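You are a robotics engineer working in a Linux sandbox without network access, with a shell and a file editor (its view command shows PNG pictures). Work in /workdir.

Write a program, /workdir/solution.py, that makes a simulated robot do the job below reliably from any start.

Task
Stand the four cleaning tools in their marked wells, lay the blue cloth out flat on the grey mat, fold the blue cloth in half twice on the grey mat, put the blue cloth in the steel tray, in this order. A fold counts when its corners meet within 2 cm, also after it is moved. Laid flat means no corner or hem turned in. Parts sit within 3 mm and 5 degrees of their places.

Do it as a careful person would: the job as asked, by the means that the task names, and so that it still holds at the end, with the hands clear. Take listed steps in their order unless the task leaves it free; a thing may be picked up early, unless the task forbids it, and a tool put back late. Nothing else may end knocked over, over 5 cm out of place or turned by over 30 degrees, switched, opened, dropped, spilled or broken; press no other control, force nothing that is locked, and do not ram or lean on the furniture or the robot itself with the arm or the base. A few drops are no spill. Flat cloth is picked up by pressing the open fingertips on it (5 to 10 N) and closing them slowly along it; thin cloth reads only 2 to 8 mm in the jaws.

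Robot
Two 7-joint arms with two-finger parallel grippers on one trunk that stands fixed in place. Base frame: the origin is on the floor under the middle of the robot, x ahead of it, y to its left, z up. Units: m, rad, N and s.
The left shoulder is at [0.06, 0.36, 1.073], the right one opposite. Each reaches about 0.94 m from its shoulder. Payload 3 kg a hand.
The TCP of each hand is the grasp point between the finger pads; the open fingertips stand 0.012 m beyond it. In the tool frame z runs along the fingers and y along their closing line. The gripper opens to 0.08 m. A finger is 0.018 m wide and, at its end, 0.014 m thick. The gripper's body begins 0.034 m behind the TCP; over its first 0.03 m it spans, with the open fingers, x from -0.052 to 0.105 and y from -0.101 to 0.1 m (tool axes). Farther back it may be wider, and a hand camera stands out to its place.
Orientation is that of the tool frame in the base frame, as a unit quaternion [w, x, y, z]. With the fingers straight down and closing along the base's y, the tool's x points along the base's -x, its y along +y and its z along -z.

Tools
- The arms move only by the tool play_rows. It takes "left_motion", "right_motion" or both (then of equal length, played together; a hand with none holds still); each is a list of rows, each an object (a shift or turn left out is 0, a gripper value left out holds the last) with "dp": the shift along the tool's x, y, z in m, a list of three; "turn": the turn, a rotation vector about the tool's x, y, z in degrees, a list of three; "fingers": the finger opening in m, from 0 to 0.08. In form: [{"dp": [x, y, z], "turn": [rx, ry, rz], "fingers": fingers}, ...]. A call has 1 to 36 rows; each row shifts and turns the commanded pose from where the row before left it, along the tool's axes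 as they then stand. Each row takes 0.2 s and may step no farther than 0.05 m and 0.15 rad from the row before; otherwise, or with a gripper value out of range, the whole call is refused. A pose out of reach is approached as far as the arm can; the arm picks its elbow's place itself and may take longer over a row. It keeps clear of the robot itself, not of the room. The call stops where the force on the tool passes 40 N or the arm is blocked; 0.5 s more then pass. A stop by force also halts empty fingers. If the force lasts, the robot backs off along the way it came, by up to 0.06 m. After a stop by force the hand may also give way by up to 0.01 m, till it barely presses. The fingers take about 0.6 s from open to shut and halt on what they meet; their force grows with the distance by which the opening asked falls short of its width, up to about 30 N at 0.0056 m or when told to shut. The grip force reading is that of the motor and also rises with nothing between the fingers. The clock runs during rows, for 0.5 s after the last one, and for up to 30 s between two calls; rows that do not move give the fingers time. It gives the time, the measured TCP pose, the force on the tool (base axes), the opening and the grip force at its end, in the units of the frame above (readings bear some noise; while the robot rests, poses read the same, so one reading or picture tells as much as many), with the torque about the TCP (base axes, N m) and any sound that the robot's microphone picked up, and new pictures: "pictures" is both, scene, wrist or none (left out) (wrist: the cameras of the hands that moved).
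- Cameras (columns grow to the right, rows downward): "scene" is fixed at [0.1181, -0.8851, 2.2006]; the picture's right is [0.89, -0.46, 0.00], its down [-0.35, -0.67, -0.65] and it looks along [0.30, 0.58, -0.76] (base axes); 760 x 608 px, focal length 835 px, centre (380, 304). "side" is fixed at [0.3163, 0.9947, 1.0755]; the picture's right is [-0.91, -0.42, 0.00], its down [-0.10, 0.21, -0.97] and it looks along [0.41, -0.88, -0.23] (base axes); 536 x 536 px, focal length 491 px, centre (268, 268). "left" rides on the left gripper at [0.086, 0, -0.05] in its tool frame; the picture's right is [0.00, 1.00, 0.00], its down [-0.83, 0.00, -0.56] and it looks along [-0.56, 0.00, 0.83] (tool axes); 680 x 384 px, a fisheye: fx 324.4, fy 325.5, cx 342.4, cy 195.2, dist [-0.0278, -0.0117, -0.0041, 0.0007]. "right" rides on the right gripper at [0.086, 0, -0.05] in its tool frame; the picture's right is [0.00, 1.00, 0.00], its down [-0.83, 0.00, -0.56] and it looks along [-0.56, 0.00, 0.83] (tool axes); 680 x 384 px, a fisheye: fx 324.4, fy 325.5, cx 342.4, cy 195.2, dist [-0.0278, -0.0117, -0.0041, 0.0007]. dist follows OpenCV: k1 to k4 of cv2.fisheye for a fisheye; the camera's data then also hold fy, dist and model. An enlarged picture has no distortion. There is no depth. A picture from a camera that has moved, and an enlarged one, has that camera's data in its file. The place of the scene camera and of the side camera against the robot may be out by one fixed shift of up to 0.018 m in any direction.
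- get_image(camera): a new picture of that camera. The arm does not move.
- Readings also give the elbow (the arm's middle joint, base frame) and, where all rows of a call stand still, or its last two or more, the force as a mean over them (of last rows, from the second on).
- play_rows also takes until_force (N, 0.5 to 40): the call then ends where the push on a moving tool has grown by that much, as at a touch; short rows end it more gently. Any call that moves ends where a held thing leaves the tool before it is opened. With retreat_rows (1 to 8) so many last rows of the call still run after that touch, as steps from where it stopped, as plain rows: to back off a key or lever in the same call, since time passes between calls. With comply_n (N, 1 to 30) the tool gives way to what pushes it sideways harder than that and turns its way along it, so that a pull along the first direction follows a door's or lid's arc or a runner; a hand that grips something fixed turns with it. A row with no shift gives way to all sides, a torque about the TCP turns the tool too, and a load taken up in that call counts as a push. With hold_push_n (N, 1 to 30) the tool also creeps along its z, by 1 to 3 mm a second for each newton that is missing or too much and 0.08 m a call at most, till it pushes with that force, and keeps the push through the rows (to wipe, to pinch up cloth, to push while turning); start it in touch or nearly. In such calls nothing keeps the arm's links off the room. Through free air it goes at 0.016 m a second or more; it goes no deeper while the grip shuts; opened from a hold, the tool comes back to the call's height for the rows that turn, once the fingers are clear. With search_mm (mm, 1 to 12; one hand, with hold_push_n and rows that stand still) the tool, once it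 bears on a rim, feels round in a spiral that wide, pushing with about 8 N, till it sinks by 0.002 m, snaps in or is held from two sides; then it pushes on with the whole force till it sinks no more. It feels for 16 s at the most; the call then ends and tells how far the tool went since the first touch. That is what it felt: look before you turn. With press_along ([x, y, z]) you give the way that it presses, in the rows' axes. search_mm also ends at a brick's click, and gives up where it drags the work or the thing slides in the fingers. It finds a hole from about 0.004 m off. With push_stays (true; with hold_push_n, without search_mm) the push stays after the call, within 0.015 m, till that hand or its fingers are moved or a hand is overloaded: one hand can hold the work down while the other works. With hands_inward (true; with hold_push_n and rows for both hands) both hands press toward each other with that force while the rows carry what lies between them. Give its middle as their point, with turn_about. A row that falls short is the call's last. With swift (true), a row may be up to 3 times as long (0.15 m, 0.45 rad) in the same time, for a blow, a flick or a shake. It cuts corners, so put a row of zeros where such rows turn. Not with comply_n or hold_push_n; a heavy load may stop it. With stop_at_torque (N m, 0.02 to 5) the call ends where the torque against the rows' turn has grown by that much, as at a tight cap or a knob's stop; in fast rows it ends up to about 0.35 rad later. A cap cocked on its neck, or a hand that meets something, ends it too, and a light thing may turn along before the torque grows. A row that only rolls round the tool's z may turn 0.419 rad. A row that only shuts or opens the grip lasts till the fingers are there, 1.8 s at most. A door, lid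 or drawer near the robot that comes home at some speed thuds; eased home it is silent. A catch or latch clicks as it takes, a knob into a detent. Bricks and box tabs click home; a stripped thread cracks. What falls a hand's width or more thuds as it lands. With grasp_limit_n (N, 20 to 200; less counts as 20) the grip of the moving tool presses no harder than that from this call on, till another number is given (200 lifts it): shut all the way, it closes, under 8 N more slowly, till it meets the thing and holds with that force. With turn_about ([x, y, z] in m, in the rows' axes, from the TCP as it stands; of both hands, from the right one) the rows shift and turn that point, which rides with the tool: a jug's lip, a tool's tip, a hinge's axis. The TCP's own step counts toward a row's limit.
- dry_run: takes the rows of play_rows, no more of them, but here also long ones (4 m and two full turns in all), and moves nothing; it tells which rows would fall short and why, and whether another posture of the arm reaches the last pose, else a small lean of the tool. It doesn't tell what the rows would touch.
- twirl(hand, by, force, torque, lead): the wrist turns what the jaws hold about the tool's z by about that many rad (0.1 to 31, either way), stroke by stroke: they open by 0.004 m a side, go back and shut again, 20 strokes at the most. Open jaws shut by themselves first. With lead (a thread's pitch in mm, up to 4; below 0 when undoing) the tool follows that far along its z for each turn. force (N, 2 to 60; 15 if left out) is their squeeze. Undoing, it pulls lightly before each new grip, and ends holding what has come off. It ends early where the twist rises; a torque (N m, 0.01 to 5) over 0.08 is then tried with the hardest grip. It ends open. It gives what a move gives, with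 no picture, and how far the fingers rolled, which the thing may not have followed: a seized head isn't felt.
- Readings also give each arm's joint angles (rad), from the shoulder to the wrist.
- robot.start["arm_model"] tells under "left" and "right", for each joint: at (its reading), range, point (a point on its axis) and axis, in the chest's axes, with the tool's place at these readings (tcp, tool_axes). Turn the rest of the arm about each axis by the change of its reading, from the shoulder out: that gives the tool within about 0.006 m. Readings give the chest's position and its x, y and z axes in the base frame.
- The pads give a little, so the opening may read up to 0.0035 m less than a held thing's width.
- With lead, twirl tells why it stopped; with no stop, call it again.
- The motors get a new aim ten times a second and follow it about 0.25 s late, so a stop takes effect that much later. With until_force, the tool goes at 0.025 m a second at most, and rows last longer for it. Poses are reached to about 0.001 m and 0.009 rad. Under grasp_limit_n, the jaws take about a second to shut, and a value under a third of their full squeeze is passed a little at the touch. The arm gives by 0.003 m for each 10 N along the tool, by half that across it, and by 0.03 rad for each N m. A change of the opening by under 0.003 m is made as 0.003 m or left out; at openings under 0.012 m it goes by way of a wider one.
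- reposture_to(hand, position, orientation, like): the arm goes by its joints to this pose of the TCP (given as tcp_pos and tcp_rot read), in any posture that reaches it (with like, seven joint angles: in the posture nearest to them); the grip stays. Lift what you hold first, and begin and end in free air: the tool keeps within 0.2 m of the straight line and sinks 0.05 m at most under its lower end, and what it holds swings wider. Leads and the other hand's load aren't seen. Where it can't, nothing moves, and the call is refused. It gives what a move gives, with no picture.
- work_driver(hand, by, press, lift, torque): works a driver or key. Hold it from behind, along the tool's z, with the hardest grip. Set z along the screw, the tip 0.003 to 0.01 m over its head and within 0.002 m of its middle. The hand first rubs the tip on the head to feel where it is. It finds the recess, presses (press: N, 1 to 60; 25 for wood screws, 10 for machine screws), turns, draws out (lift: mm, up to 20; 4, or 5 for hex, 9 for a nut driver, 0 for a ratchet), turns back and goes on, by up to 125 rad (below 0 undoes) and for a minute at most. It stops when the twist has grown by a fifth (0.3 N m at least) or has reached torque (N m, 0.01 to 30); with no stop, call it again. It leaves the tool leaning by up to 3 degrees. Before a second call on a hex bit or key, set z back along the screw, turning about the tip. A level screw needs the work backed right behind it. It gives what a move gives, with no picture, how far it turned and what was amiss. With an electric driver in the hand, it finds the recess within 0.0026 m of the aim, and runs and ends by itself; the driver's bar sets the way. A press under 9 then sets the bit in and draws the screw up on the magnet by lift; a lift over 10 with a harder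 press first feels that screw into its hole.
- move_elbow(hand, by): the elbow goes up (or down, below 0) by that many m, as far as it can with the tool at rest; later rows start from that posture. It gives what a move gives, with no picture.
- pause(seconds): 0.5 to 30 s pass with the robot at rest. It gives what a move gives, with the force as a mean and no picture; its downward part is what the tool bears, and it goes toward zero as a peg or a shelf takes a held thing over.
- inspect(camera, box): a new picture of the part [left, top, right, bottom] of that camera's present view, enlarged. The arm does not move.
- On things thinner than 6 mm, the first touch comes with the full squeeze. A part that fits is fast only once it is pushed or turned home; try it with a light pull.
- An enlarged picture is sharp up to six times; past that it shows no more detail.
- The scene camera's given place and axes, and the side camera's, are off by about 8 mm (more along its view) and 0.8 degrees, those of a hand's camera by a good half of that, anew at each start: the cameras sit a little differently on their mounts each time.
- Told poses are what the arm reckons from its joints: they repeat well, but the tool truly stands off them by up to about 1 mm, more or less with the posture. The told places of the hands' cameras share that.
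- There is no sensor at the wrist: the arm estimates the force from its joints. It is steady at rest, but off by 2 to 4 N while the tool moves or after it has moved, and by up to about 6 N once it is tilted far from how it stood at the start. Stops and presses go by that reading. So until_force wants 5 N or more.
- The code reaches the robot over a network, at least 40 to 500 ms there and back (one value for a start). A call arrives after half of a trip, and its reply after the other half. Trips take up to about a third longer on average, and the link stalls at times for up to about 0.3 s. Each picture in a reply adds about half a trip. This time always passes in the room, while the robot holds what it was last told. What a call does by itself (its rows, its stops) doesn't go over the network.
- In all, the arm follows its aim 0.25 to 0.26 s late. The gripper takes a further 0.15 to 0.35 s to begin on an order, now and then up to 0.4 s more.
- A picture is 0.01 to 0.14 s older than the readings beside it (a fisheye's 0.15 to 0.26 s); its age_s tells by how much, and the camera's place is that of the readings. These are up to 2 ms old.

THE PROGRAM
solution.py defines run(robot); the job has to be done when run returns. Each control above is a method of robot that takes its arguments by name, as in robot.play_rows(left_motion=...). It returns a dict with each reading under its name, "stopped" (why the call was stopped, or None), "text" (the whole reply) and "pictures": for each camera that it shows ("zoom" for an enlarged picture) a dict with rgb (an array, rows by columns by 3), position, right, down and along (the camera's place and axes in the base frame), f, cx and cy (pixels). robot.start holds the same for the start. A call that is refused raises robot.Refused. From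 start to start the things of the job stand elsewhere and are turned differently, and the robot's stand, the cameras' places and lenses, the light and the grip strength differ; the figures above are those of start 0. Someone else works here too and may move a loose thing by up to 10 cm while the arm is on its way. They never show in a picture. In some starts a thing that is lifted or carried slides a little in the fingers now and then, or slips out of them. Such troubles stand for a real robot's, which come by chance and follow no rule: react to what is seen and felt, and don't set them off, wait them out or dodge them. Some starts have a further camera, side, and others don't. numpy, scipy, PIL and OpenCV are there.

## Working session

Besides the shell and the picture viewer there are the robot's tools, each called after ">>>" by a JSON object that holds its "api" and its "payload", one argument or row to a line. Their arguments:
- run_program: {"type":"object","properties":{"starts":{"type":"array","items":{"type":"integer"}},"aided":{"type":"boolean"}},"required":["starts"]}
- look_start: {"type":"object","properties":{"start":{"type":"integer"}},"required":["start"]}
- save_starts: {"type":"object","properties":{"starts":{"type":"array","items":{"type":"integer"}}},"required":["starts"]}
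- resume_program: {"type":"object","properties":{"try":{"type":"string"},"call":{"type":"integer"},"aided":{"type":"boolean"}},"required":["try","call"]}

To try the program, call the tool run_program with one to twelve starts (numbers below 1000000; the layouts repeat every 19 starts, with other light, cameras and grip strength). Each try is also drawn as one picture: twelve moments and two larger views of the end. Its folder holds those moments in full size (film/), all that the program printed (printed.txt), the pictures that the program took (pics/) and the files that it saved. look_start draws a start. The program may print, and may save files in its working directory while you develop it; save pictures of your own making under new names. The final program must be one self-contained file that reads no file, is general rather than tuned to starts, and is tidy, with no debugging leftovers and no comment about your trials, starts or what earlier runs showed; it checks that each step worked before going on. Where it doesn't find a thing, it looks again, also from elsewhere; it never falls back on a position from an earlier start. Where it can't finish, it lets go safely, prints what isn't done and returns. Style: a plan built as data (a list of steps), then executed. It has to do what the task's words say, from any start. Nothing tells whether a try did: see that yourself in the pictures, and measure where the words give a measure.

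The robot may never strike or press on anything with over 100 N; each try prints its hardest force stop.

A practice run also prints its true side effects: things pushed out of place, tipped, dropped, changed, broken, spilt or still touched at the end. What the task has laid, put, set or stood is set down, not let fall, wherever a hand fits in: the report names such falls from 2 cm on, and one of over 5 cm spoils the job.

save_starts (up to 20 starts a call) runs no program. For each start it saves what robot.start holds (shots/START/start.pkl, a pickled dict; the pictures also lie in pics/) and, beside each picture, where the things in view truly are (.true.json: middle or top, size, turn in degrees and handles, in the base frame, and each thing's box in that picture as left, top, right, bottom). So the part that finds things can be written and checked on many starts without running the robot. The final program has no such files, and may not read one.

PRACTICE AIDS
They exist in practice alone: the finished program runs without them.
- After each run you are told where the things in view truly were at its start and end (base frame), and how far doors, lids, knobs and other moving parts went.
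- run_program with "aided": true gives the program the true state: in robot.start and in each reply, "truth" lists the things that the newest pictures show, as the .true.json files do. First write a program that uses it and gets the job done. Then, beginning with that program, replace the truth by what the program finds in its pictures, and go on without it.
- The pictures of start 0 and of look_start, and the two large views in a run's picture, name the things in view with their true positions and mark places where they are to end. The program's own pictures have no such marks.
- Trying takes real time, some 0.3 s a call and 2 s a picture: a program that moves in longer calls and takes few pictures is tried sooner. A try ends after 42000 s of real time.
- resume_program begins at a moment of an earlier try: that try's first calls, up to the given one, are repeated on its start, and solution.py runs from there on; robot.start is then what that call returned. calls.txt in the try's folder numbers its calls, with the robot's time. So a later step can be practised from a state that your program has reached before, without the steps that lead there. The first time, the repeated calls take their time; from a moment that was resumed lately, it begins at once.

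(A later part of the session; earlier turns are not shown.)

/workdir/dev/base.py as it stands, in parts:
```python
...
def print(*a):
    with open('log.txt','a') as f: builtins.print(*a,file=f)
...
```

```bash
cd /workdir; cat dev/base3.py | sed -n '1,200p' | grep -n "def " ; sed -n '/^def rel/,/^def [a-z]*(/p' dev/base3.py | head -30; sed -n '/^def guard/,$p' dev/base3.py | head -20;  cat dev/base4.py | sed -n '/^def park/,/^def /p' | head; cat dev/base5.py dev/base7.py dev/base8.py dev/base9.py; tail -30 solution.py
```

```text
1:def rel(b,tag,u,v,o):
3:def cpinch(b,G,w,push,step=0.004,pics='wrist'):
11:def fold2c(b,m,w,push,il=0.016,ir=0.012,step=0.004,leans=(8,2),wr=None):
25:def carry(b,m,Q,u,v,mode,regrip):
53:def endover(b,m,w,ik,il,rel_mode,roll=2.5):
70:def guard(f):
71:    def run(robot):
76:def hairpin(b,m,w,ik,il,rel_mode,roll=2.5):
86:    def way(pts,ns,pics='none',du=0): return path2(b,{h:[(P[h]+a*v+(0.03+du)*u+(0.7548+z)*Z,R0[h]) for a,z in pts] for h in LR},ns,pics)
95:def drag(b,m,Q,u,v,off,zc,w=0.04):
def rel(b,tag,u,v,o):
    C=C3(b); print('REL',tag,'u',mm((C-o)@u),'v',mm((C-o)@v),'z',mm(C[:,2]-0.743),'max',round(1000*max(np.linalg.norm(C[i]-C[j]) for i in range(4) for j in range(i))))
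def cpinch(b,G,w,push,step=0.004,pics='wrist'):
def guard(f):
    def run(robot):
        try: f(robot)
        except Exception:
            import traceback; print('CRASH',traceback.format_exc()[-600:])
    return run
def hairpin(b,m,w,ik,il,rel_mode,roll=2.5):
    C=C3(b); A=(C[0]+C[1])/2; B=(C[2]+C[3])/2; v=unit((B-A)*V(1,1,0)); u=np.array([v[1],-v[0],0]); d2=yawof(u)
    K=C[[3,2]][np.argmax(C[[3,2]]@v)]*V(1,1,0); o=B*V(1,1,0); K=K+((o-K)@u)*u
    rr=lambda R,r: Rot.from_rotvec(np.radians(r)*V(np.sin(np.radians(d2-90)),-np.cos(np.radians(d2-90)),0)).as_matrix()@R
    R0={'right':ori2(d2,12,d2),'left':ori2(d2-180,4,d2+180)}
    S={'right':(K-(0.134-il)*u,-v,rr(R0['right'],roll)),'left':(K-ik*u,-v,rr(R0['left'],roll))}
    b.go(right=(S['right'][0]+0.9*Z-0.06*u-0.1*Y,S['right'][2]),left=(S['left'][0]+0.9*Z+0.05*Y,S['left'][2]))
    st(b.go(**{h:(S[h][0]+0.82*Z,S[h][2],w) for h in LR},pictures='wrist'),'over'); rel(b,'before',u,v,o)
    st(scoop(b,S,w,-0.005,0.5,8),'scoop'); rel(b,'closed',u,v,o)
    e=w-0.005; P={h:b.pose(h)[0]*V(1,1,0) for h in LR}; Lh=0.276-e; r=0.138-e
    def way(pts,ns,pics='none',du=0): return path2(b,{h:[(P[h]+a*v+(0.03+du)*u+(0.7548+z)*Z,R0[h]) for a,z in pts] for h in LR},ns,pics)
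    t=-0.02   # where the free end touches down
    st(way([(-0.02,0.06),(-0.05,0.17),(t+0.035,Lh+0.025)],[3,4,5],'wrist'),'hang'); rel(b,'hang',u,v,o); peek(b,o-0.04*u+0.86*Z,0.4)
    st(way([(t+0.03,Lh+0.008),(t-0.02,Lh-0.014),(t-0.14,r+0.012)],[2,4,7],'wrist'),'leg1'); rel(b,'leg1',u,v,o); peek(b,o-0.069*v-0.04*u+0.8*Z,0.3)
def park(b,m,hs=LR):
    P={'left':(m+V(-0.2,0.25,1.02),ori(-45)),'right':(m+V(-0.15,-0.42,1.02),ori(45))}
    b.go(**{h:P[h] for h in hs})
def flip(b,m,sgn,off,w,over,h='left'):
def tilt(R,deg,az):
    a=np.radians(az); return Rot.from_rotvec(V(np.sin(a),-np.cos(a),0)*np.radians(deg)).as_matrix()@R
def press(b,hs,force,rows=4):
    for k in range(3):
        play(b,**both(hs,[{}]*rows),hold_push_n=force)
        if min(b.last[h+'_force'][2] for h in hs)>force*0.75: break
def ironflat(b,force):
    C=corners(b); e=unit(C[3]-C[0]); n=np.array([e[1],-e[0],0])
    P={'left':C[3]-0.012*e+0.016*n,'right':C[0]+0.012*e+0.016*n}
    b.go(**{h:(P[h]+0.79*Z,None,0.0) for h in LR}); b.go(**{h:(P[h]+0.76*Z,None) for h in LR},step=0.015)
    press(b,LR,force); play(b,**both(LR,[{}]*3),hold_push_n=force)
    b.go(**{h:(P[h]+0.82*Z,None) for h in LR})
def fold1m(b,m,d2,w=0.04,inset=0.016,bias=0.0):
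    def site(h):
        if h is None: return LR
        C=corners(b); e=unit(C[2]-C[1]); n=np.array([e[1],-e[0],0]); s=1 if h=='left' else -1
        p=(C[2] if s>0 else C[1])-(0.138-bias)*n-s*inset*e
        return p,n,reach(h,p+0.755*Z,yawof(e)-90-90*s,0.708)
    b.go(**{h:(site(h)[0]+0.82*Z,site(h)[2]) for h in LR})
    G=pinch2(b,site,w,-w/2,8,pics='none')
    if not G: return
    d=np.linalg.norm(G['left'][0]-G['right'][0])/2+0.001
    st(path2(b,{h:[(G[h][0]+0.79*Z,None),(G[h][0]+0.89*Z,None)] for h in LR},[3,6],'wrist'),'hang'); rel(b,'hang',X,Y,m)
    if min(b.last[h+'_opening'] for h in LR)<0.0005: return
    u=dirv(d2); v=dirv(d2+90)
    S=m+V(-0.178+0.138*abs(v[0])+0.069*u[0],-0.173+0.138*v[1]+0.069*abs(u[1]),0); E=S-0.049*u; W={h:[] for h in LR}
    pts,ns=laypath(0.138-w/2,0.03)
    for back,hh in pts:
        for h,s in(('right',-1),('left',1)):
            p=E+back*u+s*d*v+(0.7548+hh)*Z; W[h].append((p,reach(h,p,d2-90*s,0.708)))
    st(path2(b,W,[9]+ns),'laid1')
    release(b,LR,-u,'push'); rel(b,'FOLD1',u,v,S); gaps(b,'FOLD1')
    return True
def endover2(b,m,w,ik,il,leans,force,over=0.0):
    C=C3(b)*XY; g=unit(C[[0,1]].mean(0)-C[[2,3]].mean(0)); u=np.array([-g[1],g[0],0]); d2=yawof(u); o=C[[2,3]].mean(0)
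    K=C[[0,1]].mean(0); K=K+(max(C[[0,1]]@g)-K@g)*g
    R0={'right':ori2(d2+180,leans[1],d2+180),'left':ori2(d2,leans[0],d2)}
    S={'right':(K-ik*u,-g,tilt(R0['right'],2.5,yawof(-g))),'left':(K-(0.134-il)*u,-g,tilt(R0['left'],2.5,yawof(-g)))}
    b.go(left=(S['left'][0]+0.92*Z-0.04*u+0.15*Y,S['left'][2]),right=(S['right'][0]+0.92*Z-0.08*Y,S['right'][2]))
    st(b.go(**{h:(S[h][0]+0.82*Z,S[h][2],w) for h in LR},pictures='wrist'),'over'); rel(b,'before',u,g,o)
    st(scoop(b,S,w,-0.005,0.5,8),'scoop'); rel(b,'closed',u,g,o)
    e=w-0.005; P={h:b.pose(h)[0]*XY for h in LR}; r=0.138-e
    end=lambda s: P['right']+(s-2*r-0.052)*g+0.76*Z
    s=next((s for s in np.arange(0,0.15,0.01) if wrist('right',end(s),tilt(R0['right'],6,yawof(-g)))<0.708),0.145)
    l=next((l for l in range(0,16,2) if wrist('right',end(s),tilt(R0['right'],l,yawof(-g)))<0.708),15); print('drag',s,l)
    R1={h:tilt(R0[h],l,yawof(-g)) for h in LR}
    arc=lambda a:(s-r*(1-np.cos(np.radians(a))),0.762+0.85*r*np.sin(np.radians(a)))
    pts=[arc(a) for a in (15,30,50,70,90)] if s<0.005 else [(-0.005,0.785),((s-0.05)/2,0.83),(s-0.05,0.857),((s-0.05+s-r)/2,0.855),arc(90)]
    st(path2(b,{h:[(P[h]+a*g+z*Z,R0[h]) for a,z in pts] for h in LR},[1,2,2,1,1] if s else [1]*5,'wrist'),'top'); rel(b,'top',u,g,o)
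    C=C3(b)*XY; o=C[[2,3]].mean(0); peek(b,o+0.1*g-0.069*u+0.8*Z,0.3)
    sh=o+(e-over)*g-ik*u-P['right']; F={h:P[h]+sh for h in LR}
    W={h:[(F[h]+r*(1+np.cos(a))*g+(0.762+0.85*r*np.sin(a))*Z,R1[h]) for a in np.radians([110,130,150])]+[(F[h]+0.772*Z,R1[h])] for h in LR}
    st(path2(b,W,[2,1,1,4],'wrist'),'down'); rel(b,'down',u,g,o)
    drive(b,{h:[{'fingers':0.04}] for h in LR})
    path2(b,{h:[(F[h]+0.776*Z,None),(F[h]-0.038*g+0.774*Z,None),(F[h]-0.051*g+0.766*Z,None)] for h in LR},[1,4,2]); rel(b,'swept',u,g,o)
    press(b,LR,force); st(b.last,'iron')
    st(path2(b,{h:[(b.pose(h)[0]+0.03*Z,None),(b.pose(h)[0]+0.12*Z,None)] for h in LR},[2,3],'wrist'),'up'); rel(b,'FOLD2',u,g,o)
    b.go(left=(o+V(-0.15,0.15,0.98),None),right=(o+V(-0.05,-0.2,0.95),None)); park(b,m,['left']); peek(b,o+0.069*(g-u)+0.76*Z,0.25)
    return o,u,g
def dragK(b,m,u,g,w,inset,tail,roll,zc,ang=0):
    h='right'; T=m+V(0.145,-0.325,0); C=C3(b)*XY; o=C.mean(0); Q=o+0.069*(g-u)
    n=Rot.from_euler('z',ang,degrees=True).apply(-u); t=np.array([-n[1],n[0],0])
    P=o+inset*t; P=P+(min(C@n)-P@n)*n
    y0=yawof(n)%360+90
    l0=next((l for l in range(0,30,2) if wrist(h,P+0.756*Z,ori2(y0,l,y0+180))<0.708),30)
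    Rs=tilt(ori2(y0,l0,y0+180),roll,yawof(n)); b.go(right=(P+0.86*Z,Rs,w),pictures='wrist')
    st(scoop(b,{h:(P,n,Rs)},w,tail,0.5,8),'scoop3',[h]); rel(b,'closed3',u,g,o)
    p0=b.pose(h)[0]*XY; a0=yawof(p0-Q); r=np.linalg.norm(p0-Q)
    T1=T-V(np.clip(T[0]-0.85,0,0.015),0,0)
    a1=next((a for a in range(-50,-100,-5) if np.linalg.norm((T1+r*dirv(a)-SH[h])[:2])<0.835),-95)
    P1=T1+(r+0.005)*dirv(a1); W=[]; print('drag',l0,a0,a1,r)
    c1=p0+0.1*dirv(-35); c2=P1-0.15*dirv(a1); c=Q.copy(); N=24
    for k in np.linspace(0,1,N+1)[1:]:
        q=(1-k)**3*p0+3*k*(1-k)**2*c1+3*k*k*(1-k)*c2+k**3*P1; c=q-r*unit(q-c); a=yawof(q-c)
        q=q+(0.765+(zc-0.765)*min(1,k/0.2,(1-k)/0.16))*Z; y=y0+a-a0; az=yawof(q-SH[h])
        l=next((l for l in range(0,44,2) if wrist(h,q,ori2(y,l,az))<0.708),44); W.append((q,ori2(y,l,az)))
    st(path2(b,{h:W[:14]},[1]*14),'mid',[h]); rel(b,'mid',X,Y,T); peek(b,W[13][0]-0.04*Z+0.04*Y,0.3)
    st(path2(b,{h:W[14:]},[1]*10,'wrist'),'in',[h]); rel(b,'in',X,Y,T)
    drive(b,{h:[{'fingers':0.03}]}); path2(b,{h:[(b.pose(h)[0]+0.05*Z,None),(T+V(-0.12,-0.05,0.95),None)]},[3,5],'wrist'); rel(b,'TRAY',X,Y,T); zoom(b,'scene',T+0.75*Z,0.3)
def fold1d(b,m,sg,w=0.04,inset=0.016,bias=0.002):
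    """sg=+1: open side far"""
    def site(h):
        if h is None: return LR
        C=corners(b); e=unit(C[2]-C[1]); n=np.array([e[1],-e[0],0]); s=1 if h=='left' else -1
        p=(C[2] if s>0 else C[1])-(0.138-sg*bias)*n-s*inset*e
        return p,n,reach(h,p+0.755*Z,yawof(e)-90-90*s,0.708)
    b.go(**{h:(site(h)[0]+0.82*Z,site(h)[2]) for h in LR})
    G=pinch2(b,site,w,-w/2,8,pics='none')
    if not G: return
    d=np.linalg.norm(G['left'][0]-G['right'][0])/2+0.001
    st(path2(b,{h:[(G[h][0]+0.79*Z,None),(G[h][0]+0.89*Z,None)] for h in LR},[3,6]),'hang')
    if min(b.last[h+'_opening'] for h in LR)<0.0005: return
    u=sg*X; S=m+V(-0.1,-0.03,0); E=S-0.049*u; W={h:[] for h in LR}
    pts,ns=laypath(0.138-w/2,0.03)
    for back,hh in pts:
        for h,s in(('right',-1),('left',1)):
            p=E+back*u+s*d*Y+(0.7548+hh)*Z; W[h].append((p,reach(h,p,-90*s,0.708)))
    st(path2(b,W,[9]+ns),'laid1')
    release(b,LR,-u,'push'); rel(b,'FOLD1',u,Y,S); gaps(b,'FOLD1')
    return True
def flip3(b,m,sg,w,s,drop,h='left',over=0.0,off=0.069):
    C=C3(b)*XY; g=unit(C[[0,1]].mean(0)-C[[2,3]].mean(0)); u=sg*np.array([-g[1],g[0],0]); o=C[[2,3]].mean(0)
    K=C[[0,1]].mean(0); K=K+(max(C[[0,1]]@g)-K@g)*g; P=K-off*u; y=yawof(g)+90
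    R0=ori(y); Rs=ori2(y,np.degrees(drop/(w+0.014)),yawof(-g))
    park(b,m,['right']); b.go(**{h:(P+0.9*Z,Rs,w)})
    st(scoop(b,{h:(P,-g,Rs)},w,-0.005,0.5,8,pics='none'),'scoop',[h]); rel(b,'closed',u,g,o)
    e=w-0.005; p=b.pose(h)[0]*XY; r=0.138-e
    arc=lambda a:(s-r*(1-np.cos(np.radians(a))),0.762+0.85*r*np.sin(np.radians(a)))
    zt=0.762+0.85*r
    pts=[arc(a) for a in (15,30,50,70,90)] if s<0.005 else [(-0.003,0.785),((s-0.04)/2,(0.785+zt)/2+0.01),(s-0.04,zt),((s-0.04+s-r)/2,zt+0.003),arc(90)]
    st(path2(b,{h:[(p+a*g+z*Z,R0) for a,z in pts]},[2]*5,'wrist'),'top',[h]); rel(b,'top',u,g,o)
    o=C3(b)[[2,3]].mean(0)*XY
    q=o-off*u+(e-over)*g
    W=[(q+r*(1+np.cos(a))*g+(0.762+0.85*r*np.sin(a))*Z,R0) for a in np.radians([110,130,150])]+[(q+0.772*Z,None)]
    st(path2(b,{h:W},[2,1,1,4]),'down',[h]); rel(b,'down',u,g,o)
    drive(b,{h:[{'fingers':0.04}]})
    path2(b,{h:[(q+0.776*Z,None),(q+0.774*Z-(e+0.015)*g,None),(q+0.83*Z-(e+0.015)*g,None)]},[1,6,3],'wrist'); rel(b,'FOLD2',u,g,o)
    return o,u,g
def stroke(b,h,o,u,g,R,inset,force,length,n,z0=0.742):
    P=o-inset*u+0.034*g
    b.go(**{h:(P+0.03*g+(z0+0.07)*Z,R,0.0)})
    path2(b,{h:[(P+0.03*g+(z0+0.028)*Z,None),(P+(z0+0.022)*Z,None)]},[3,4])
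    press(b,[h],force)
    for k in range(n):
        drive(b,{h:[{'dp':(R.T@(-g*length/3)).tolist()}]*3},hold_push_n=force); rel(b,'slide',u,g,o)
    path2(b,{h:[(b.pose(h)[0]+0.07*Z,None)]},[3],'wrist'); rel(b,'STROKED',u,g,o)
def drag4(b,m,u,g,w,zc,low,back):
    h='right'; T=m+V(0.145,-0.325,0); C=C3(b)*XY; o=C.mean(0); Q=o+0.069*(g-u); n=-g
    P=o+0.133*g-0.069*u; y0=yawof(g)+270
    Rs=ori(y0); b.go(right=(P+0.9*Z,ori(90))); b.go(right=(P+0.84*Z,Rs,w),pictures='wrist')
    st(scoop(b,{h:(P,n,Rs)},w+0.006,-0.011,0.5,10,pics='none'),'scoop3',[h]); rel(b,'closed3',u,g,o)
    p0=b.pose(h)[0]*XY; a0=yawof(p0-Q); r=np.linalg.norm(p0-Q)
    T1=T-V(np.clip(T[0]-0.85,0,0.015)-0.008,0,0); a1=-92
    P1=T1+(r+0.014)*dirv(a1); W=[]
    c1=p0+0.12*dirv(-35); c2=P1-0.2*dirv(a1); c=Q.copy(); N=28
    for k in np.linspace(0,1,N+1)[1:]:
        q=(1-k)**3*p0+3*k*(1-k)**2*c1+3*k*k*(1-k)*c2+k**3*P1; c=q-0.07*unit(q-c); a=yawof(q-c)
        gap=np.max(np.abs(q-T)[:2])-0.105
        up=np.clip(1-(gap-0.05)/0.06,0,1) if low else min(1,k/0.2)
        up=min(up,(1-k)/0.14); q=q+(0.763+(zc-0.763)*up)*Z; y=y0+a-a0; az=y-180
        Rl=lambda l: tilt(ori2(y,l,az),back*up,a+180)
        l=next((l for l in range(0,44,2) if wrist(h,q,Rl(l))<0.708),44); W.append((q,Rl(l)))
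    st(path2(b,{h:W[:12]},[1]*12),'mid',[h]); rel(b,'mid',X,Y,T)
    st(path2(b,{h:W[12:19]},[1]*7),'rim',[h]); rel(b,'rim',X,Y,T); peek(b,W[18][0]-0.04*Z+0.04*Y,0.3)
    st(path2(b,{h:W[19:]},[1]*9),'in',[h]); rel(b,'in',X,Y,T)
    drive(b,{h:[{'fingers':0.025}]}); path2(b,{h:[(b.pose(h)[0]+0.05*Z,None),(T+V(-0.05,0,0.88),W[-1][1])]},[3,5],'wrist'); rel(b,'TRAY',X,Y,T); peek(b,T+0.75*Z,0.3)
def dabs(b,P,R,zc,depth=0.003,up=0.018):
    hs=list(P); ways={h:[] for h in hs}; ns=[]
    b.go(**{h:(P[h][0]+0.80*Z,R[h],0.0) for h in hs})
    for k in range(len(P[hs[0]])):
        for h in hs:
            p=P[h][k]; ways[h]+=[(p+(zc[h]+up)*Z,R[h]),(p+(zc[h]-depth)*Z,R[h]),(p+(zc[h]-depth)*Z,R[h]),(p+(zc[h]+up)*Z,R[h])]
        ns+=[2,3,2,2]
    path2(b,ways,ns); b.go(**{h:(b.pose(h)[0]+0.06*Z,None) for h in hs})
def iron1(b):
    C=C3(b)*XY; A=C[[0,1]].mean(0); B=C[[2,3]].mean(0); v=unit(B-A); u=V(v[1],-v[0],0); c=(A+B)/2-0.131*u
    ts=np.arange(5)*0.0276
    dabs(b,{'right':[c+(t-0.128)*v for t in ts],'left':[c+(t+0.0176)*v for t in ts]},{'right':ori(yawof(u)+90),'left':ori(yawof(u)-90)},{'right':0.7565,'left':0.7555})
    gaps(b,'IRON1')
def flip4(b,m,sgn,w,s,drop,dither=0,h='left',off=0.069,over=0.0,roll=0):
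    """sgn +1: the left end is taken"""
    G,B=([2,3],[0,1]) if sgn>0 else ([0,1],[2,3])
    C=C3(b)*XY; g=unit(C[G].mean(0)-C[B].mean(0)); u=-sgn*np.array([-g[1],g[0],0]); o=C[B].mean(0)
    K=C[G].mean(0); K=K+(max(C[G]@g)-K@g)*g; P=K-off*u; y=yawof(u)
    R0=ori(y); Rs=ori2(y,np.degrees(drop/(w+0.014)),yawof(-g))
    park(b,m,['right']); b.go(**{h:(P+0.9*Z,Rs,w)})
    st(scoop(b,{h:(P,-g,Rs)},w,-0.005,0.5,8,pics='none'),'scoop',[h]); rel(b,'closed',u,g,o)
    e=w-0.005; p=b.pose(h)[0]*XY; r=0.138-e
    arc=lambda a:(s-r*(1-np.cos(np.radians(a))),0.762+0.85*r*np.sin(np.radians(a)))
    zt=0.762+0.85*r
    pts=[arc(a) for a in (15,30,50,70,90)] if s<0.005 else [(-0.003,0.785),((s-0.04)/2,(0.785+zt)/2+0.01),(s-0.04,zt),((s-0.04+s-r)/2,zt+0.003),arc(90)]
    st(path2(b,{h:[(p+a*g+z*Z,R0) for a,z in pts]},[2]*5),'top',[h]); rel(b,'top',u,g,o)
    o=C3(b)[B].mean(0)*XY
    q=o-off*u+(e-over)*g
    A=lambda a:q+r*(1+np.cos(np.radians(a)))*g+(0.762+0.85*r*np.sin(np.radians(a)))*Z
    if dither:
        W=[(A(110),R0),(A(130),R0),(A(145),R0)]+[(A(145)+(q+0.772*Z-A(145))*min(1,k/6)+dither*(-1)**k*u*(k<9),R0) for k in range(1,10)]; ns=[2,1,1]+[2]*9
    else: W=[(A(a),R0) for a in (110,130,150)]+[(q+0.772*Z,None)]; ns=[2,1,1,4]
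    st(path2(b,{h:W},ns),'down',[h]); rel(b,'down',u,g,o)
    drive(b,{h:[{'fingers':0.04}]})
    path2(b,{h:[(q+0.776*Z,None),(q+0.774*Z-(e+0.015)*g,None),(q+0.83*Z-(e+0.015)*g,None)]},[1,6,3],'wrist'); rel(b,'FOLD2',u,g,o)
    return o,u,g
def iron2(b,o,u,g,h='left'):
    dabs(b,{h:[o+0.127*g-t*u for t in (0.012,0.04,0.069,0.098,0.126)]},{h:ori(yawof(u))},{h:0.756},up=0.022); rel(b,'IRON2',u,g,o)
def slide(b,h,P,R,d,force=4):
    b.go(**{h:(P+0.82*Z,R,0.06)}); b.go(**{h:(P+0.762*Z,R)},step=0.02); press(b,[h],force)
    n=int(np.linalg.norm(d)/0.008)+1
    drive(b,{h:[{'dp':(R.T@d/n).tolist()}]*n},hold_push_n=force); b.go(**{h:(b.pose(h)[0]+0.05*Z,None)},step=0.02)
def edgeK(b,m,u,g,w,inset,hang,shift,drop,zc):
    h='right'; T=m+V(0.145,-0.325,0); o=C3(b).mean(0)*XY; ye=m[1]-0.175
    b.go(right=(o+0.069*(g-u)+0.88*Z,ori(90)))
    slide(b,h,o+0.069*(g-u),ori(90),(ye-hang-C3(b)[:,1].min())*Y); o=C3(b).mean(0)*XY; rel(b,'slid',u,g,o); Q=o+0.069*(g-u)
    P=V(o[0]-inset,ye-max(hang,0),0); Rs=ori2(180,np.degrees(drop/(w+0.014)),90); b.go(right=(P+0.84*Z,Rs,w),pictures='wrist')
    st(scoop(b,{h:(P,Y,Rs)},w,-0.003,shift,8),'scoop3',[h]); rel(b,'closed3',u,g,o)
    p0=b.pose(h)[0]*XY; Q=Q+(p0[1]-(ye+w))*Y; a0=yawof(p0-Q); r=np.linalg.norm(p0-Q)
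    a1=next((a for a in range(-50,-100,-5) if np.linalg.norm((T+r*dirv(a)-SH[h])[:2])<0.835),-95)
    P1=T+(r+0.01)*dirv(a1); W=[]
    c1=p0+0.1*dirv(-25); c2=P1-0.15*dirv(a1); c=Q.copy(); N=24
    for k in np.linspace(0,1,N+1)[1:]:
        q=(1-k)**3*p0+3*k*(1-k)**2*c1+3*k*k*(1-k)*c2+k**3*P1; c=q-r*unit(q-c); a=yawof(q-c)
        q=q+(0.768+(zc-0.768)*min(1,k/0.15,(1-k)/0.16))*Z; y=180+a-a0; az=yawof(q-SH[h])
        l=next((l for l in range(0,44,2) if wrist(h,q,ori2(y,l,az))<0.708),44); W.append((q,ori2(y,l,az)))
    st(path2(b,{h:W[:14]},[1]*14),'mid',[h]); rel(b,'mid',X,Y,T); peek(b,W[13][0]-0.04*Z+0.04*Y,0.3)
    st(path2(b,{h:W[14:]},[1]*10),'in',[h]); rel(b,'in',X,Y,T)
    drive(b,{h:[{'fingers':0.03}]}); path2(b,{h:[(b.pose(h)[0]+0.05*Z,None),(T+V(-0.05,0,0.88),None)]},[3,5],'wrist'); rel(b,'TRAY',X,Y,T); peek(b,T+0.75*Z,0.3)
def spin(b,h,Q,Q1,turn,y0,force=5,w=0.07):
    b.go(**{h:(Q+0.84*Z,ori(y0),w)}); b.go(**{h:(Q+0.762*Z,None)},step=0.02); press(b,[h],force)
    p,R=b.pose(h); n=int(abs(turn)/6)+1; rows=[]
    for k in range(n):
        rows.append({'dp':(ori(y0+turn*k/n).T@(Q1-Q)/n).tolist(),'turn':[0,0,-turn/n]})
    drive(b,{h:rows},hold_push_n=force); b.go(**{h:(b.pose(h)[0]+0.06*Z,None)},step=0.02)
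def dragV(b,m,o,u,g,kind,w,tail,zc,drop=0.0,shift=0.5):
    h='right'; T=m+V(0.145,-0.325,0); T=T-V(np.clip(T[0]-0.85,0,0.008),0,0)
    o=C3(b)[[0,1]].mean(0)*XY; Q=o+0.067*(g-u); a0=yawof(g-u)
    a1=next((a for a in range(-55,-85,-5) if np.linalg.norm((T+0.07*dirv(a)-SH[h])[:2])<0.84),-80)
    Q1=m+V(-0.02,-0.075,0); ag=-50; turn=(ag-a0)%360
    spin(b,'left',Q,Q1,turn,-130); park(b,m,['left'])
    Rz=Rot.from_euler('z',turn,degrees=True); u=Rz.apply(u); g=Rz.apply(g); o=Q1-0.067*(g-u); rel(b,'spun',u,g,o)
    d=dirv(ag); o=C3(b)[[0,1]].mean(0)*XY; tip=o+0.186*d
    if kind=='diag': P,n=tip,-d
    elif kind=='c2': P,n=o+0.133*g-0.113*u,-g
    elif kind=='c1': P,n=o+0.113*g-0.134*u,u
    y0=yawof(n)%360+90; l0=next((l for l in range(0,16,2) if wrist(h,P+0.756*Z,ori2(y0,l,y0+180))<0.712),14)
    Rs=tilt(ori2(y0,l0,y0+180),np.degrees(drop/(w+0.014)),yawof(n)); b.go(right=(P+0.9*Z,ori(90))); b.go(right=(P+0.84*Z,Rs,w),pictures='wrist'); peek(b,Q1+0.76*Z,0.25)
    st(scoop(b,{h:(P,n,Rs)},w,tail,shift,10),'scoop3',[h]); rel(b,'closed3',u,g,o)
    p0=b.pose(h)[0]*XY; r=np.linalg.norm(p0-Q1); a0=yawof(p0-Q1)
    P1=T+(r+0.012)*dirv(a1); W=[]; print('drag',l0,a1,r,a0)
    c1=p0+0.08*dirv(a0+(a0-a1)*0.7); c2=P1-0.12*dirv(a1); c=Q1.copy(); N=22
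    for k in np.linspace(0,1,N+1)[1:]:
        q=(1-k)**3*p0+3*k*(1-k)**2*c1+3*k*k*(1-k)*c2+k**3*P1; c=q-0.09*unit(q-c); a=yawof(q-c)
        q=q+(0.767+(zc-0.767)*min(1,k/0.16,(1-k)/0.16))*Z; y=y0+a-a0; y+=(180-y)*min(1,k*1.5)*(a1<-60); az=yawof(q-SH[h])
        l=next((l for l in range(0,44,2) if wrist(h,q,ori2(y,l,az))<0.708),44); W.append((q,ori2(y,l,az)))
    st(path2(b,{h:W[:12]},[1]*12),'mid',[h]); rel(b,'mid',X,Y,T); peek(b,W[11][0]-0.04*Z+0.04*Y,0.3)
    st(path2(b,{h:W[12:]},[1]*10),'in',[h]); rel(b,'in',X,Y,T)
    drive(b,{h:[{'fingers':0.025}]}); path2(b,{h:[(b.pose(h)[0]+0.05*Z,None),(T+V(-0.05,0,0.88),None)]},[3,5],'wrist'); rel(b,'TRAY',X,Y,T); peek(b,T+0.75*Z,0.3)
def dragC(b,m,o,u,g,kind,w,tail,zc,ins=0.02,entry=45):
    h='right'; T=m+V(0.145,-0.325,0); T1=T-V(np.clip(T[0]-0.82,0,0.018),0,0)
    o=C3(b)[[0,1]].mean(0)*XY; Q=o+0.067*(g-u); a0=yawof(g-u)
    Q1=m+V(-0.095,-0.08,0); ag=-45; turn=(ag-a0)%360
    spin(b,'left',Q,Q1,turn,-130); park(b,m,['left'])
    Rz=Rot.from_euler('z',turn,degrees=True); u=Rz.apply(u); g=Rz.apply(g); o=Q1-0.067*(g-u); rel(b,'spun',u,g,o)
    d=dirv(ag); o=C3(b)[[0,1]].mean(0)*XY; tip=o+0.186*d
    if kind=='diag': P,n=tip,-d
    elif kind=='c2': P,n=o+0.133*g-(0.133-ins)*u,-g
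    y0=yawof(n)%360+90
    Rs=ori(y0); b.go(right=(P+0.9*Z,ori(90))); b.go(right=(P+0.84*Z,Rs,w),pictures='wrist')
    st(scoop(b,{h:(P,n,Rs)},w,tail,0.5,10),'scoop3',[h]); rel(b,'closed3',u,g,o); peek(b,Q1+0.76*Z,0.25)
    p0=b.pose(h)[0]*XY; P1=T1+(p0-Q1)+0.014*d; W=[]; L=np.linalg.norm(P1-p0); N=int(L/0.016)
    for k in np.linspace(0,1,N+1)[1:]:
        s=k*L; q=p0+k*(P1-p0)
        q=q+(0.767+(zc-0.767)*min(1,s/0.045,(L-s)/0.05))*Z; y=y0+(180-y0)*min(1,k*1.5)*(T[0]>0.8); az=yawof(q-SH[h])
        l=next((l for l in range(0,44,2) if wrist(h,q,ori2(y,l,az))<0.708),44); W.append((q,ori2(y,l,az)))
    a=int(N*0.45); c=int(N*0.75)
    st(path2(b,{h:W[:a]},[1]*a),'mid',[h]); rel(b,'mid',X,Y,T)
    st(path2(b,{h:W[a:c]},[1]*(c-a)),'rim',[h]); rel(b,'rim',X,Y,T); peek(b,W[c][0]-0.04*Z-0.06*d,0.3)
    st(path2(b,{h:W[c:]},[1]*(N-c)),'in',[h]); rel(b,'in',X,Y,T)
    drive(b,{h:[{'fingers':0.025}]}); path2(b,{h:[(b.pose(h)[0]+0.05*Z,None),(T+V(-0.05,0,0.88),None)]},[3,5],'wrist'); rel(b,'TRAY',X,Y,T); peek(b,T+0.75*Z,0.3)
def dragS(b,m,o,u,g,ins,w,zc,a1=-88,tail=-0.011):
    h='right'; T=m+V(0.145,-0.325,0); T1=T-V(np.clip(T[0]-0.85,0,0.006),0,0)
    o=C3(b)[[0,1]].mean(0)*XY; Q=o+0.067*(g-u)
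    Q1=next(q for q in (m+V(dx,-0.07,0) for dx in np.arange(0.09,-0.09,-0.01)) if np.linalg.norm((q+0.06*dirv(-50)-SH[h])[:2])<0.79 and np.linalg.norm((q-SH['left'])[:2])<0.77)
    a0=max(-80,min(-35,yawof(T1+0.2*Y-Q1)*0.8-10)); skew=np.degrees(np.arctan2(0.067-ins,0.055)); turn=(a0-skew-yawof(g))%360
    spin(b,'left',Q,Q1,turn,-130); park(b,m,['left'])
    Rz=Rot.from_euler('z',turn,degrees=True); u=Rz.apply(u); g=Rz.apply(g); o=Q1-0.067*(g-u); rel(b,'spun',u,g,o)
    o=C3(b)[[0,1]].mean(0)*XY; P,n=o+0.133*g-(0.134-ins)*u,-g
    y0=yawof(n)%360+90; l0=next((l for l in range(0,16,2) if wrist(h,P+0.756*Z,ori2(y0,l,y0+180))<0.712),14)
    Rs=ori2(y0,l0,y0+180); b.go(right=(P+0.9*Z,ori(90))); b.go(right=(P+0.84*Z,Rs,w),pictures='wrist')
    st(scoop(b,{h:(P,n,Rs)},w,tail,0.5,10),'scoop3',[h]); rel(b,'closed3',u,g,o); peek(b,Q1+0.76*Z,0.25)
    p0=b.pose(h)[0]*XY; r=np.linalg.norm(p0-Q1); a0=yawof(p0-Q1)
    P1=T1+(r+0.012)*dirv(a1); W=[]; print('drag',l0,a0,r,Q1-m)
    c1=p0+0.08*dirv(a0); c2=P1-0.2*dirv(a1); c=Q1.copy(); N=24
    for k in np.linspace(0,1,N+1)[1:]:
        q=(1-k)**3*p0+3*k*(1-k)**2*c1+3*k*k*(1-k)*c2+k**3*P1; c=q-0.08*unit(q-c); a=yawof(q-c)
        q=q+(0.767+(zc-0.767)*min(1,k/0.2,(1-k)/0.1))*Z; y=y0+a-a0; y+=(180-y)*min(1,k*1.5)*(T[0]>0.85); az=yawof(q-SH[h])
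        l=next((l for l in range(0,44,2) if wrist(h,q,ori2(y,l,az))<0.708),44); W.append((q,ori2(y,l,az)))
    st(path2(b,{h:W[:12]},[1]*12),'mid',[h]); rel(b,'mid',X,Y,T)
    st(path2(b,{h:W[12:19]},[1]*7),'rim',[h]); rel(b,'rim',X,Y,T); peek(b,W[18][0]-0.04*Z+0.04*Y,0.3)
    st(path2(b,{h:W[19:]},[2]*5),'in',[h]); rel(b,'in',X,Y,T)
    drive(b,{h:[{'fingers':0.025}]}); path2(b,{h:[(b.pose(h)[0]+0.05*Z,None),(T+V(-0.05,0,0.88),None)]},[3,5],'wrist'); rel(b,'TRAY',X,Y,T); peek(b,T+0.75*Z,0.3)
    o=C3(b)[[0,1]].mean(0)*XY; Q=o+0.067*(g-u)
    Q1=next(q for q in (m+V(dx,-0.07,0) for dx in np.arange(0.09,-0.09,-0.01)) if np.linalg.norm((q+0.06*dirv(-50)-SH[h])[:2])<0.79 and np.linalg.norm((q-SH['left'])[:2])<0.77)
    a0=max(-80,min(-35,yawof(T1+0.2*Y-Q1)*0.8-10)); skew=np.degrees(np.arctan2(0.067-ins,0.055)); turn=(a0-skew-yawof(g))%360
    spin(b,'left',Q,Q1,turn,-130); park(b,m,['left'])
    Rz=Rot.from_euler('z',turn,degrees=True); u=Rz.apply(u); g=Rz.apply(g); o=Q1-0.067*(g-u); rel(b,'spun',u,g,o)
    o=C3(b)[[0,1]].mean(0)*XY; P,n=o+0.133*g-(0.134-ins)*u,-g
    y0=yawof(n)%360+90; l0=next((l for l in range(0,16,2) if wrist(h,P+0.756*Z,ori2(y0,l,y0+180))<0.712),14)
    Rs=ori2(y0,l0,y0+180); b.go(right=(P+0.9*Z,ori(90))); b.go(right=(P+0.84*Z,Rs,w),pictures='wrist')
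    st(scoop(b,{h:(P,n,Rs)},w,tail,0.5,10),'scoop3',[h]); rel(b,'closed3',u,g,o); peek(b,Q1+0.76*Z,0.25)
    p0=b.pose(h)[0]*XY; r=np.linalg.norm(p0-Q1); a0=yawof(p0-Q1)
    P1=T1+(r+0.012)*dirv(a1); W=[]; print('drag',l0,a0,r,Q1-m)
    c1=p0+0.08*dirv(a0); c2=P1-0.2*dirv(a1); c=Q1.copy(); N=24
    for k in np.linspace(0,1,N+1)[1:]:
        q=(1-k)**3*p0+3*k*(1-k)**2*c1+3*k*k*(1-k)*c2+k**3*P1; c=q-0.08*unit(q-c); a=yawof(q-c)
        q=q+(0.767+(zc-0.767)*min(1,k/0.2,(1-k)/0.1))*Z; y=y0+a-a0; y+=(180-y)*min(1,k*1.5)*(T[0]>0.85); az=yawof(q-SH[h])
        l=next((l for l in range(0,44,2) if wrist(h,q,ori2(y,l,az))<0.708),44); W.append((q,ori2(y,l,az)))
    st(path2(b,{h:W[:12]},[1]*12),'mid',[h]); rel(b,'mid',X,Y,T)
    st(path2(b,{h:W[12:19]},[1]*7),'rim',[h]); rel(b,'rim',X,Y,T); peek(b,W[18][0]-0.04*Z+0.04*Y,0.3)
    st(path2(b,{h:W[19:]},[2]*5),'in',[h]); rel(b,'in',X,Y,T)
    drive(b,{h:[{'fingers':0.025}]}); path2(b,{h:[(b.pose(h)[0]+0.05*Z,None),(T+V(-0.05,0,0.88),None)]},[3,5],'wrist'); rel(b,'TRAY',X,Y,T); peek(b,T+0.75*Z,0.3)
@guard
def run(robot):
    b=Bot(robot); L=layout(robot); m=matc(robot)
    var={0:(.02,.04,.80),1:(.035,.04,.80),2:(.05,.04,.80),3:(.067,.04,.80),4:(.035,.045,.795),5:(.02,.045,.795),
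         6:(.05,.04,.80),7:(.067,.045,.795),8:(.035,.04,.81),9:(.05,.045,.795),14:(.02,.04,.81),11:(.067,.04,.81)}[L]; print('var',var)
    if not layflat(b): return
    ironflat(b,15); rel(b,'ironed',X,Y,m)
    if not fold1d(b,m,1): return
    o,u,g=flip4(b,m,1,.041,0.0,.0015)
    dragS(b,m,o,u,g,*var)
```

```bash
cd /workdir; cat dev/zm.py dev/dr.py dev/m.py dev/lg.sh dev/mk.sh; ls runs/024_start6 runs/024_start6/pics; cut -c1-260 runs/024_start6/log.txt | grep -v "^     cloth" | tail -40
```

```text
import glob,sys,cv2,numpy as np
run,n,w=sys.argv[1],int(sys.argv[2]),int(sys.argv[3]); rows=[]
for d in sorted(glob.glob(f'/workdir/runs/{run}_start*'),key=lambda s:int(s.split('start')[-1])):
    ims=[cv2.resize(cv2.imread(f),(w,w),interpolation=cv2.INTER_AREA) for f in sorted(glob.glob(d+'/pics/*zoom.png'))[-n:]]
    ims+=[np.zeros((w,w,3),np.uint8)]*(n-len(ims)); r=np.hstack(ims); cv2.putText(r,d.split('start')[-1],(3,18),0,0.7,(0,255,255),2); rows.append(r)
if len(rows)%2: rows.append(rows[0]*0)
cv2.imwrite('/tmp/a.png',np.vstack([np.hstack(rows[k:k+2]) for k in range(0,len(rows),2)]))
import re,sys,glob,numpy as np
for d in sorted(glob.glob(f'/workdir/runs/{sys.argv[1]}_start*'),key=lambda s:int(s.split('start')[-1])):
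    L=open(d+'/log.txt').read().split('\n'); out=[]
    for l in L:
        if l.startswith('var'): print(d.split('start')[-1],l[4:])
        if l.startswith('CRASH'): print(l)
        m=re.match(r'REL (FOLD2|closed3|mid|rim|TRAY) u (\[.*?\]) v (\[.*?\]) z (\[.*?\]) max (\d+)',l)
        if m:
            u,v=np.array(eval(m[2])),np.array(eval(m[3]))
            if m[1] in('FOLD2','spun','closed3'): u,v=-u,-v
            out.append(f"{m[1]} {m[5]} ({int(u[2:].mean()-u[:2].mean())},{int(v[2:].mean()-v[:2].mean())})"+(f" u{(u-u[1]).tolist()} v{(v-v[1]).tolist()} z{m[4]}".replace(',','') if m[1]=='TRAY' else ''))
    print('    ',' | '.join(out))
import sys,cv2,numpy as np
# usage: m.py out cols width files...
out,cols,w=sys.argv[1],int(sys.argv[2]),int(sys.argv[3]); ims=[]
for f in sys.argv[4:]:
    im=cv2.imread(f); im=cv2.resize(im,(w,int(im.shape[0]*w/im.shape[1])),interpolation=cv2.INTER_AREA if w<im.shape[1] else cv2.INTER_CUBIC)
    cv2.putText(im,'/'.join(f.split('/')[-3:]).replace('pics/','').replace('.png','').replace('.jpg','').replace('runs/',''),(3,14),0,0.45,(0,255,255),1); ims.append(im)
rows=[]
for k in range(0,len(ims),cols):
    g=ims[k:k+cols]; h=max(i.shape[0] for i in g); r=np.zeros((h,w*cols,3),np.uint8)
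    for j,i in enumerate(g): r[:i.shape[0],j*w:(j+1)*w]=i
    rows.append(r)
cv2.imwrite(out,np.vstack(rows))
#!/bin/bash
# lg.sh run pattern starts...
r=$1; p=$2; shift 2
for s in "$@"; do echo "== $s"; grep -hE "$p" runs/${r}_start$s/log.txt | sed -E 's/ open 0.*//; s/, / /g' | cut -c1-${W:-120}; done
#!/bin/bash
cd /workdir; cat dev/base.py dev/base[2-9].py > solution.py; cat >> solution.py; python3 -c "import ast;ast.parse(open('solution.py').read())"; date
runs/024_start6:
calls.txt
film
film.png
log.txt
pics
printed.txt
solution.py

runs/024_start6/pics:
000_left.json
000_left.png
000_right.json
000_right.png
000_scene.json
000_scene.png
000_side.json
000_side.png
013_left.json
013_left.png
013_right.json
013_right.png
020_left.json
020_left.png
020_right.json
020_right.png
040_left.json
040_left.png
040_right.json
040_right.png
054_left.json
054_left.png
066_right.json
066_right.png
071_right.json
071_right.png
073_zoom.json
073_zoom.png
076_zoom.json
076_zoom.png
080_right.json
080_right.png
081_zoom.json
081_zoom.png
var (0.05, 0.04, 0.8)
[100s t=18.5] press: l p[0.5703, -0.0892, 0.754] F[0.5, -0.1, 7.1] o0.0401 g0.6 r p[0.5778, -0.3216, 0.7528] F[-1.4, 0.4, 8.0] o0.0398 g0.1
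[193s t=27.2] close: l p[0.5701, -0.0897, 0.7541] F[0.0, -0.4, 8.0] o0.0027 g5.0 r p[0.5782, -0.321, 0.7534] F[-1.7, 0.2, 8.3] o0.0044 g4.6
PINCH 0 0.04 -0.003 8 {'left': 0.0027, 'right': 0.0044}
[371s t=45.0] FLAT: l p[0.6113, 0.2116, 0.9039] F[-0.9, -0.6, 0.1] o0.0401 g0.1 r p[0.6126, -0.0198, 0.9029] F[-1.1, -1.0, 0.2] o0.0401 g0.0
REL ironed u [-158, 97, 109, -162] v [-157, -144, 116, 112] z [0, 0, 0, 0] max 382
[445s t=59.3] press: l p[0.7406, 0.222, 0.7559] F[0.6, 0.8, 8.3] o0.0401 g0.1 r p[0.7312, -0.0065, 0.7553] F[-2.4, -0.1, 8.3] o0.0401 g0.4
[546s t=69.4] close: l p[0.7407, 0.2217, 0.756] F[1.3, -0.7, 7.7] o0.0024 g9.6 r p[0.7313, -0.0058, 0.7552] F[-0.7, 1.3, 8.1] o0.002 g14.6
PINCH 0 0.04 -0.02 8 {'left': 0.0024, 'right': 0.002}
[576s t=72.1] hang: l p[0.7393, 0.2212, 0.8853] F[-0.1, -0.8, -0.3] o0.002 g9.6 r p[0.7295, -0.007, 0.8847] F[-0.8, 1.6, -1.0] o0.002 g14.9
[645s t=77.8] laid1: l p[0.6193, 0.2, 0.7592] F[0.4, -0.6, 1.2] o0.002 g9.5 r p[0.6192, -0.0305, 0.7596] F[-0.2, 0.3, -0.3] o0.002 g15.1
REL FOLD1 u [-4, 49, 76, 71] v [-176, -142, 116, 90] z [-1, 0, 0, 3] max 303
GAPS FOLD1 01 (63, 63) 32 (26, 27) max 303 303 z [0.742, 0.743, 0.743, 0.746] open 0.55 top 0.764 [[0.585, -0.061, 0.759], [0.716, -0.07, 0.746], [0.744, 0.201, 0.743], [0.607, 0.212, 0.747]]
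[774s t=98.0] scoop: l p[0.6707, 0.1787, 0.7564] F[-0.1, 0.2, 6.6] o0.0017 g26.7
REL closed u [-23, 21, -28, -6] v [-17, 25, 279, 254] z [-1, 0, 1, 7] max 295
[808s t=100.9] top: l p[0.65, 0.0789, 0.8457] F[-0.1, 0.7, 1.5] o0.0017 g26.9
REL top u [-23, 20, -52, -5] v [-17, 25, 96, 255] z [-1, 0, 63, 9] max 272
[836s t=103.5] down: l p[0.6286, -0.0206, 0.7724] F[-0.7, 0.8, 1.6] o0.0017 g27.1
REL down u [-21, 21, -37, 21] v [-21, 22, 9, 154] z [-1, 0, 2, 1] max 180
REL FOLD2 u [-21, 21, -35, 22] v [-21, 22, 8, 157] z [-1, 0, 2, 0] max 183
REL spun u [-24, 20, -36, 23] v [-24, 17, 5, 153] z [2, 0, 3, -2] max 183
[1163s t=148.0] scoop3: r p[0.7568, 0.0288, 0.7569] F[2.2, -1.7, 10.0] o0.0051 g6.4
REL closed3 u [-17, 25, -30, -4] v [-21, 26, 5, 151] z [2, 0, 3, 0] max 173
drag 4 -22.66179379493785 0.04204616510456091 [-0.05 -0.07  0.  ]
[1202s t=152.1] mid: r p[0.8555, -0.0523, 0.7925] F[-1.4, -0.1, -0.6] o0.002 g26.9
REL mid u [-170, -191, -135, -143] v [282, 218, 247, 125] z [3, 0, 2, 0] max 159
[1218s t=154.4] rim: r p[0.8967, -0.1562, 0.8005] F[-0.6, 0.3, 0.4] o0.002 g26.9
REL rim u [-83, -122, -63, -111] v [228, 161, 161, 77] z [4, 0, 2, 25] max 155
[1258s t=157.9] in: r p[0.9094, -0.2643, 0.7677] F[0.2, 1.5, 1.1] o0.002 g27.3
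REL in u [-44, -109, -51, -101] v [148, 84, 60, -24] z [22, 24, 5, 7] max 182
REL TRAY u [-44, -109, -57, -101] v [143, 84, 65, -24] z [4, 23, 5, 7] max 176
```

```bash
cd /workdir; ls runs/024_start6/film; python3 dev/m.py /tmp/a.png 2 680 runs/024_start6/pics/020_left.png runs/024_start6/pics/020_right.png runs/024_start6/pics/013_left.png runs/024_start6/pics/013_right.png; grep -h "REL ironed" runs/02[1-4]_start*/log.txt | python3 -c "
import sys,re,numpy as np
for l in sys.stdin:
    m=re.match(r'REL \w+ u (\[.*?\]) v (\[.*?\]) z (\[.*?\])',l); P=np.c_[eval(m[1]),eval(m[2])]
    print([int(np.linalg.norm(P[i]-P[(i+1)%4])) for i in range(4)],P[0],P[1],end=' | ')
"
```

```text
00_0s.png
01_11s.png
02_27s.png
03_45s.png
04_56s.png
05_78s.png
06_84s.png
07_98s.png
08_112s.png
09_132s.png
10_148s.png
11_163s.png
[267, 274, 271, 270] [-158 -156] [ 109 -161] | [267, 275, 272, 271] [-157 -157] [ 110 -156] | [271, 274, 265, 271] [-180 -156] [  91 -159] | [268, 276, 271, 270] [-161 -156] [ 107 -160] | [262, 274, 271, 269] [-173 -156] [  89 -176] | [272, 275, 270, 271] [-186 -155] [  85 -179] | [265, 275, 271, 269] [-160 -156] [ 105 -164] | [268, 275, 270, 270] [-161 -154] [ 107 -156] | [266, 276, 272, 272] [-157 -159] [ 109 -161] | [266, 276, 270, 267] [-178 -153] [  87 -181] | [267, 275, 270, 271] [-162 -156] [ 105 -163] | [266, 275, 270, 269] [-158 -156] [ 108 -160] | [262, 276, 271, 267] [-171 -153] [  90 -177] | [267, 275, 270, 273] [-160 -157] [ 107 -159] | [268, 275, 272, 270] [-159 -155] [ 109 -160] | [267, 276, 270, 270] [-158 -156] [ 109 -159] | [267, 275, 271, 272] [-160 -157] [ 107 -159] | [268, 275, 271, 265] [-178 -152] [  89 -179] | [267, 275, 270, 270] [-158 -156] [ 109 -160] | [268, 276, 271, 268] [-159 -154] [ 109 -157] | [267, 276, 272, 270] [-160 -157] [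 107 -160] | [260, 276, 271, 269] [-168 -155] [  92 -173] | [251, 275, 272, 270] [-173 -158] [  78 -177] | [260, 274, 272, 274] [-170 -164] [  90 -174] | [267, 276, 272, 269] [-158 -156] [ 109 -162] | [267, 276, 272, 271] [-182 -153] [  85 -172] | [270, 274, 267, 267] [-160 -157] [ 110 -159] | [267, 275, 270, 270] [-159 -155] [ 108 -159] | [267, 276, 270, 270] [-160 -157] [ 107 -162] | [268, 274, 271, 267] [-178 -153] [  89 -178] | [267, 275, 271, 269] [-158 -155] [ 109 -158] | [268, 274, 270, 271] [-160 -157] [ 108 -155] | [255, 260, 271, 269] [-158 -157] [  97 -144] | [264, 275, 270, 269] [-172 -155] [  92 -173] | [269, 275, 270, 272] [-158 -157] [ 111 -155] | [266, 275, 271, 269] [-158 -156] [ 108 -160] | 
```

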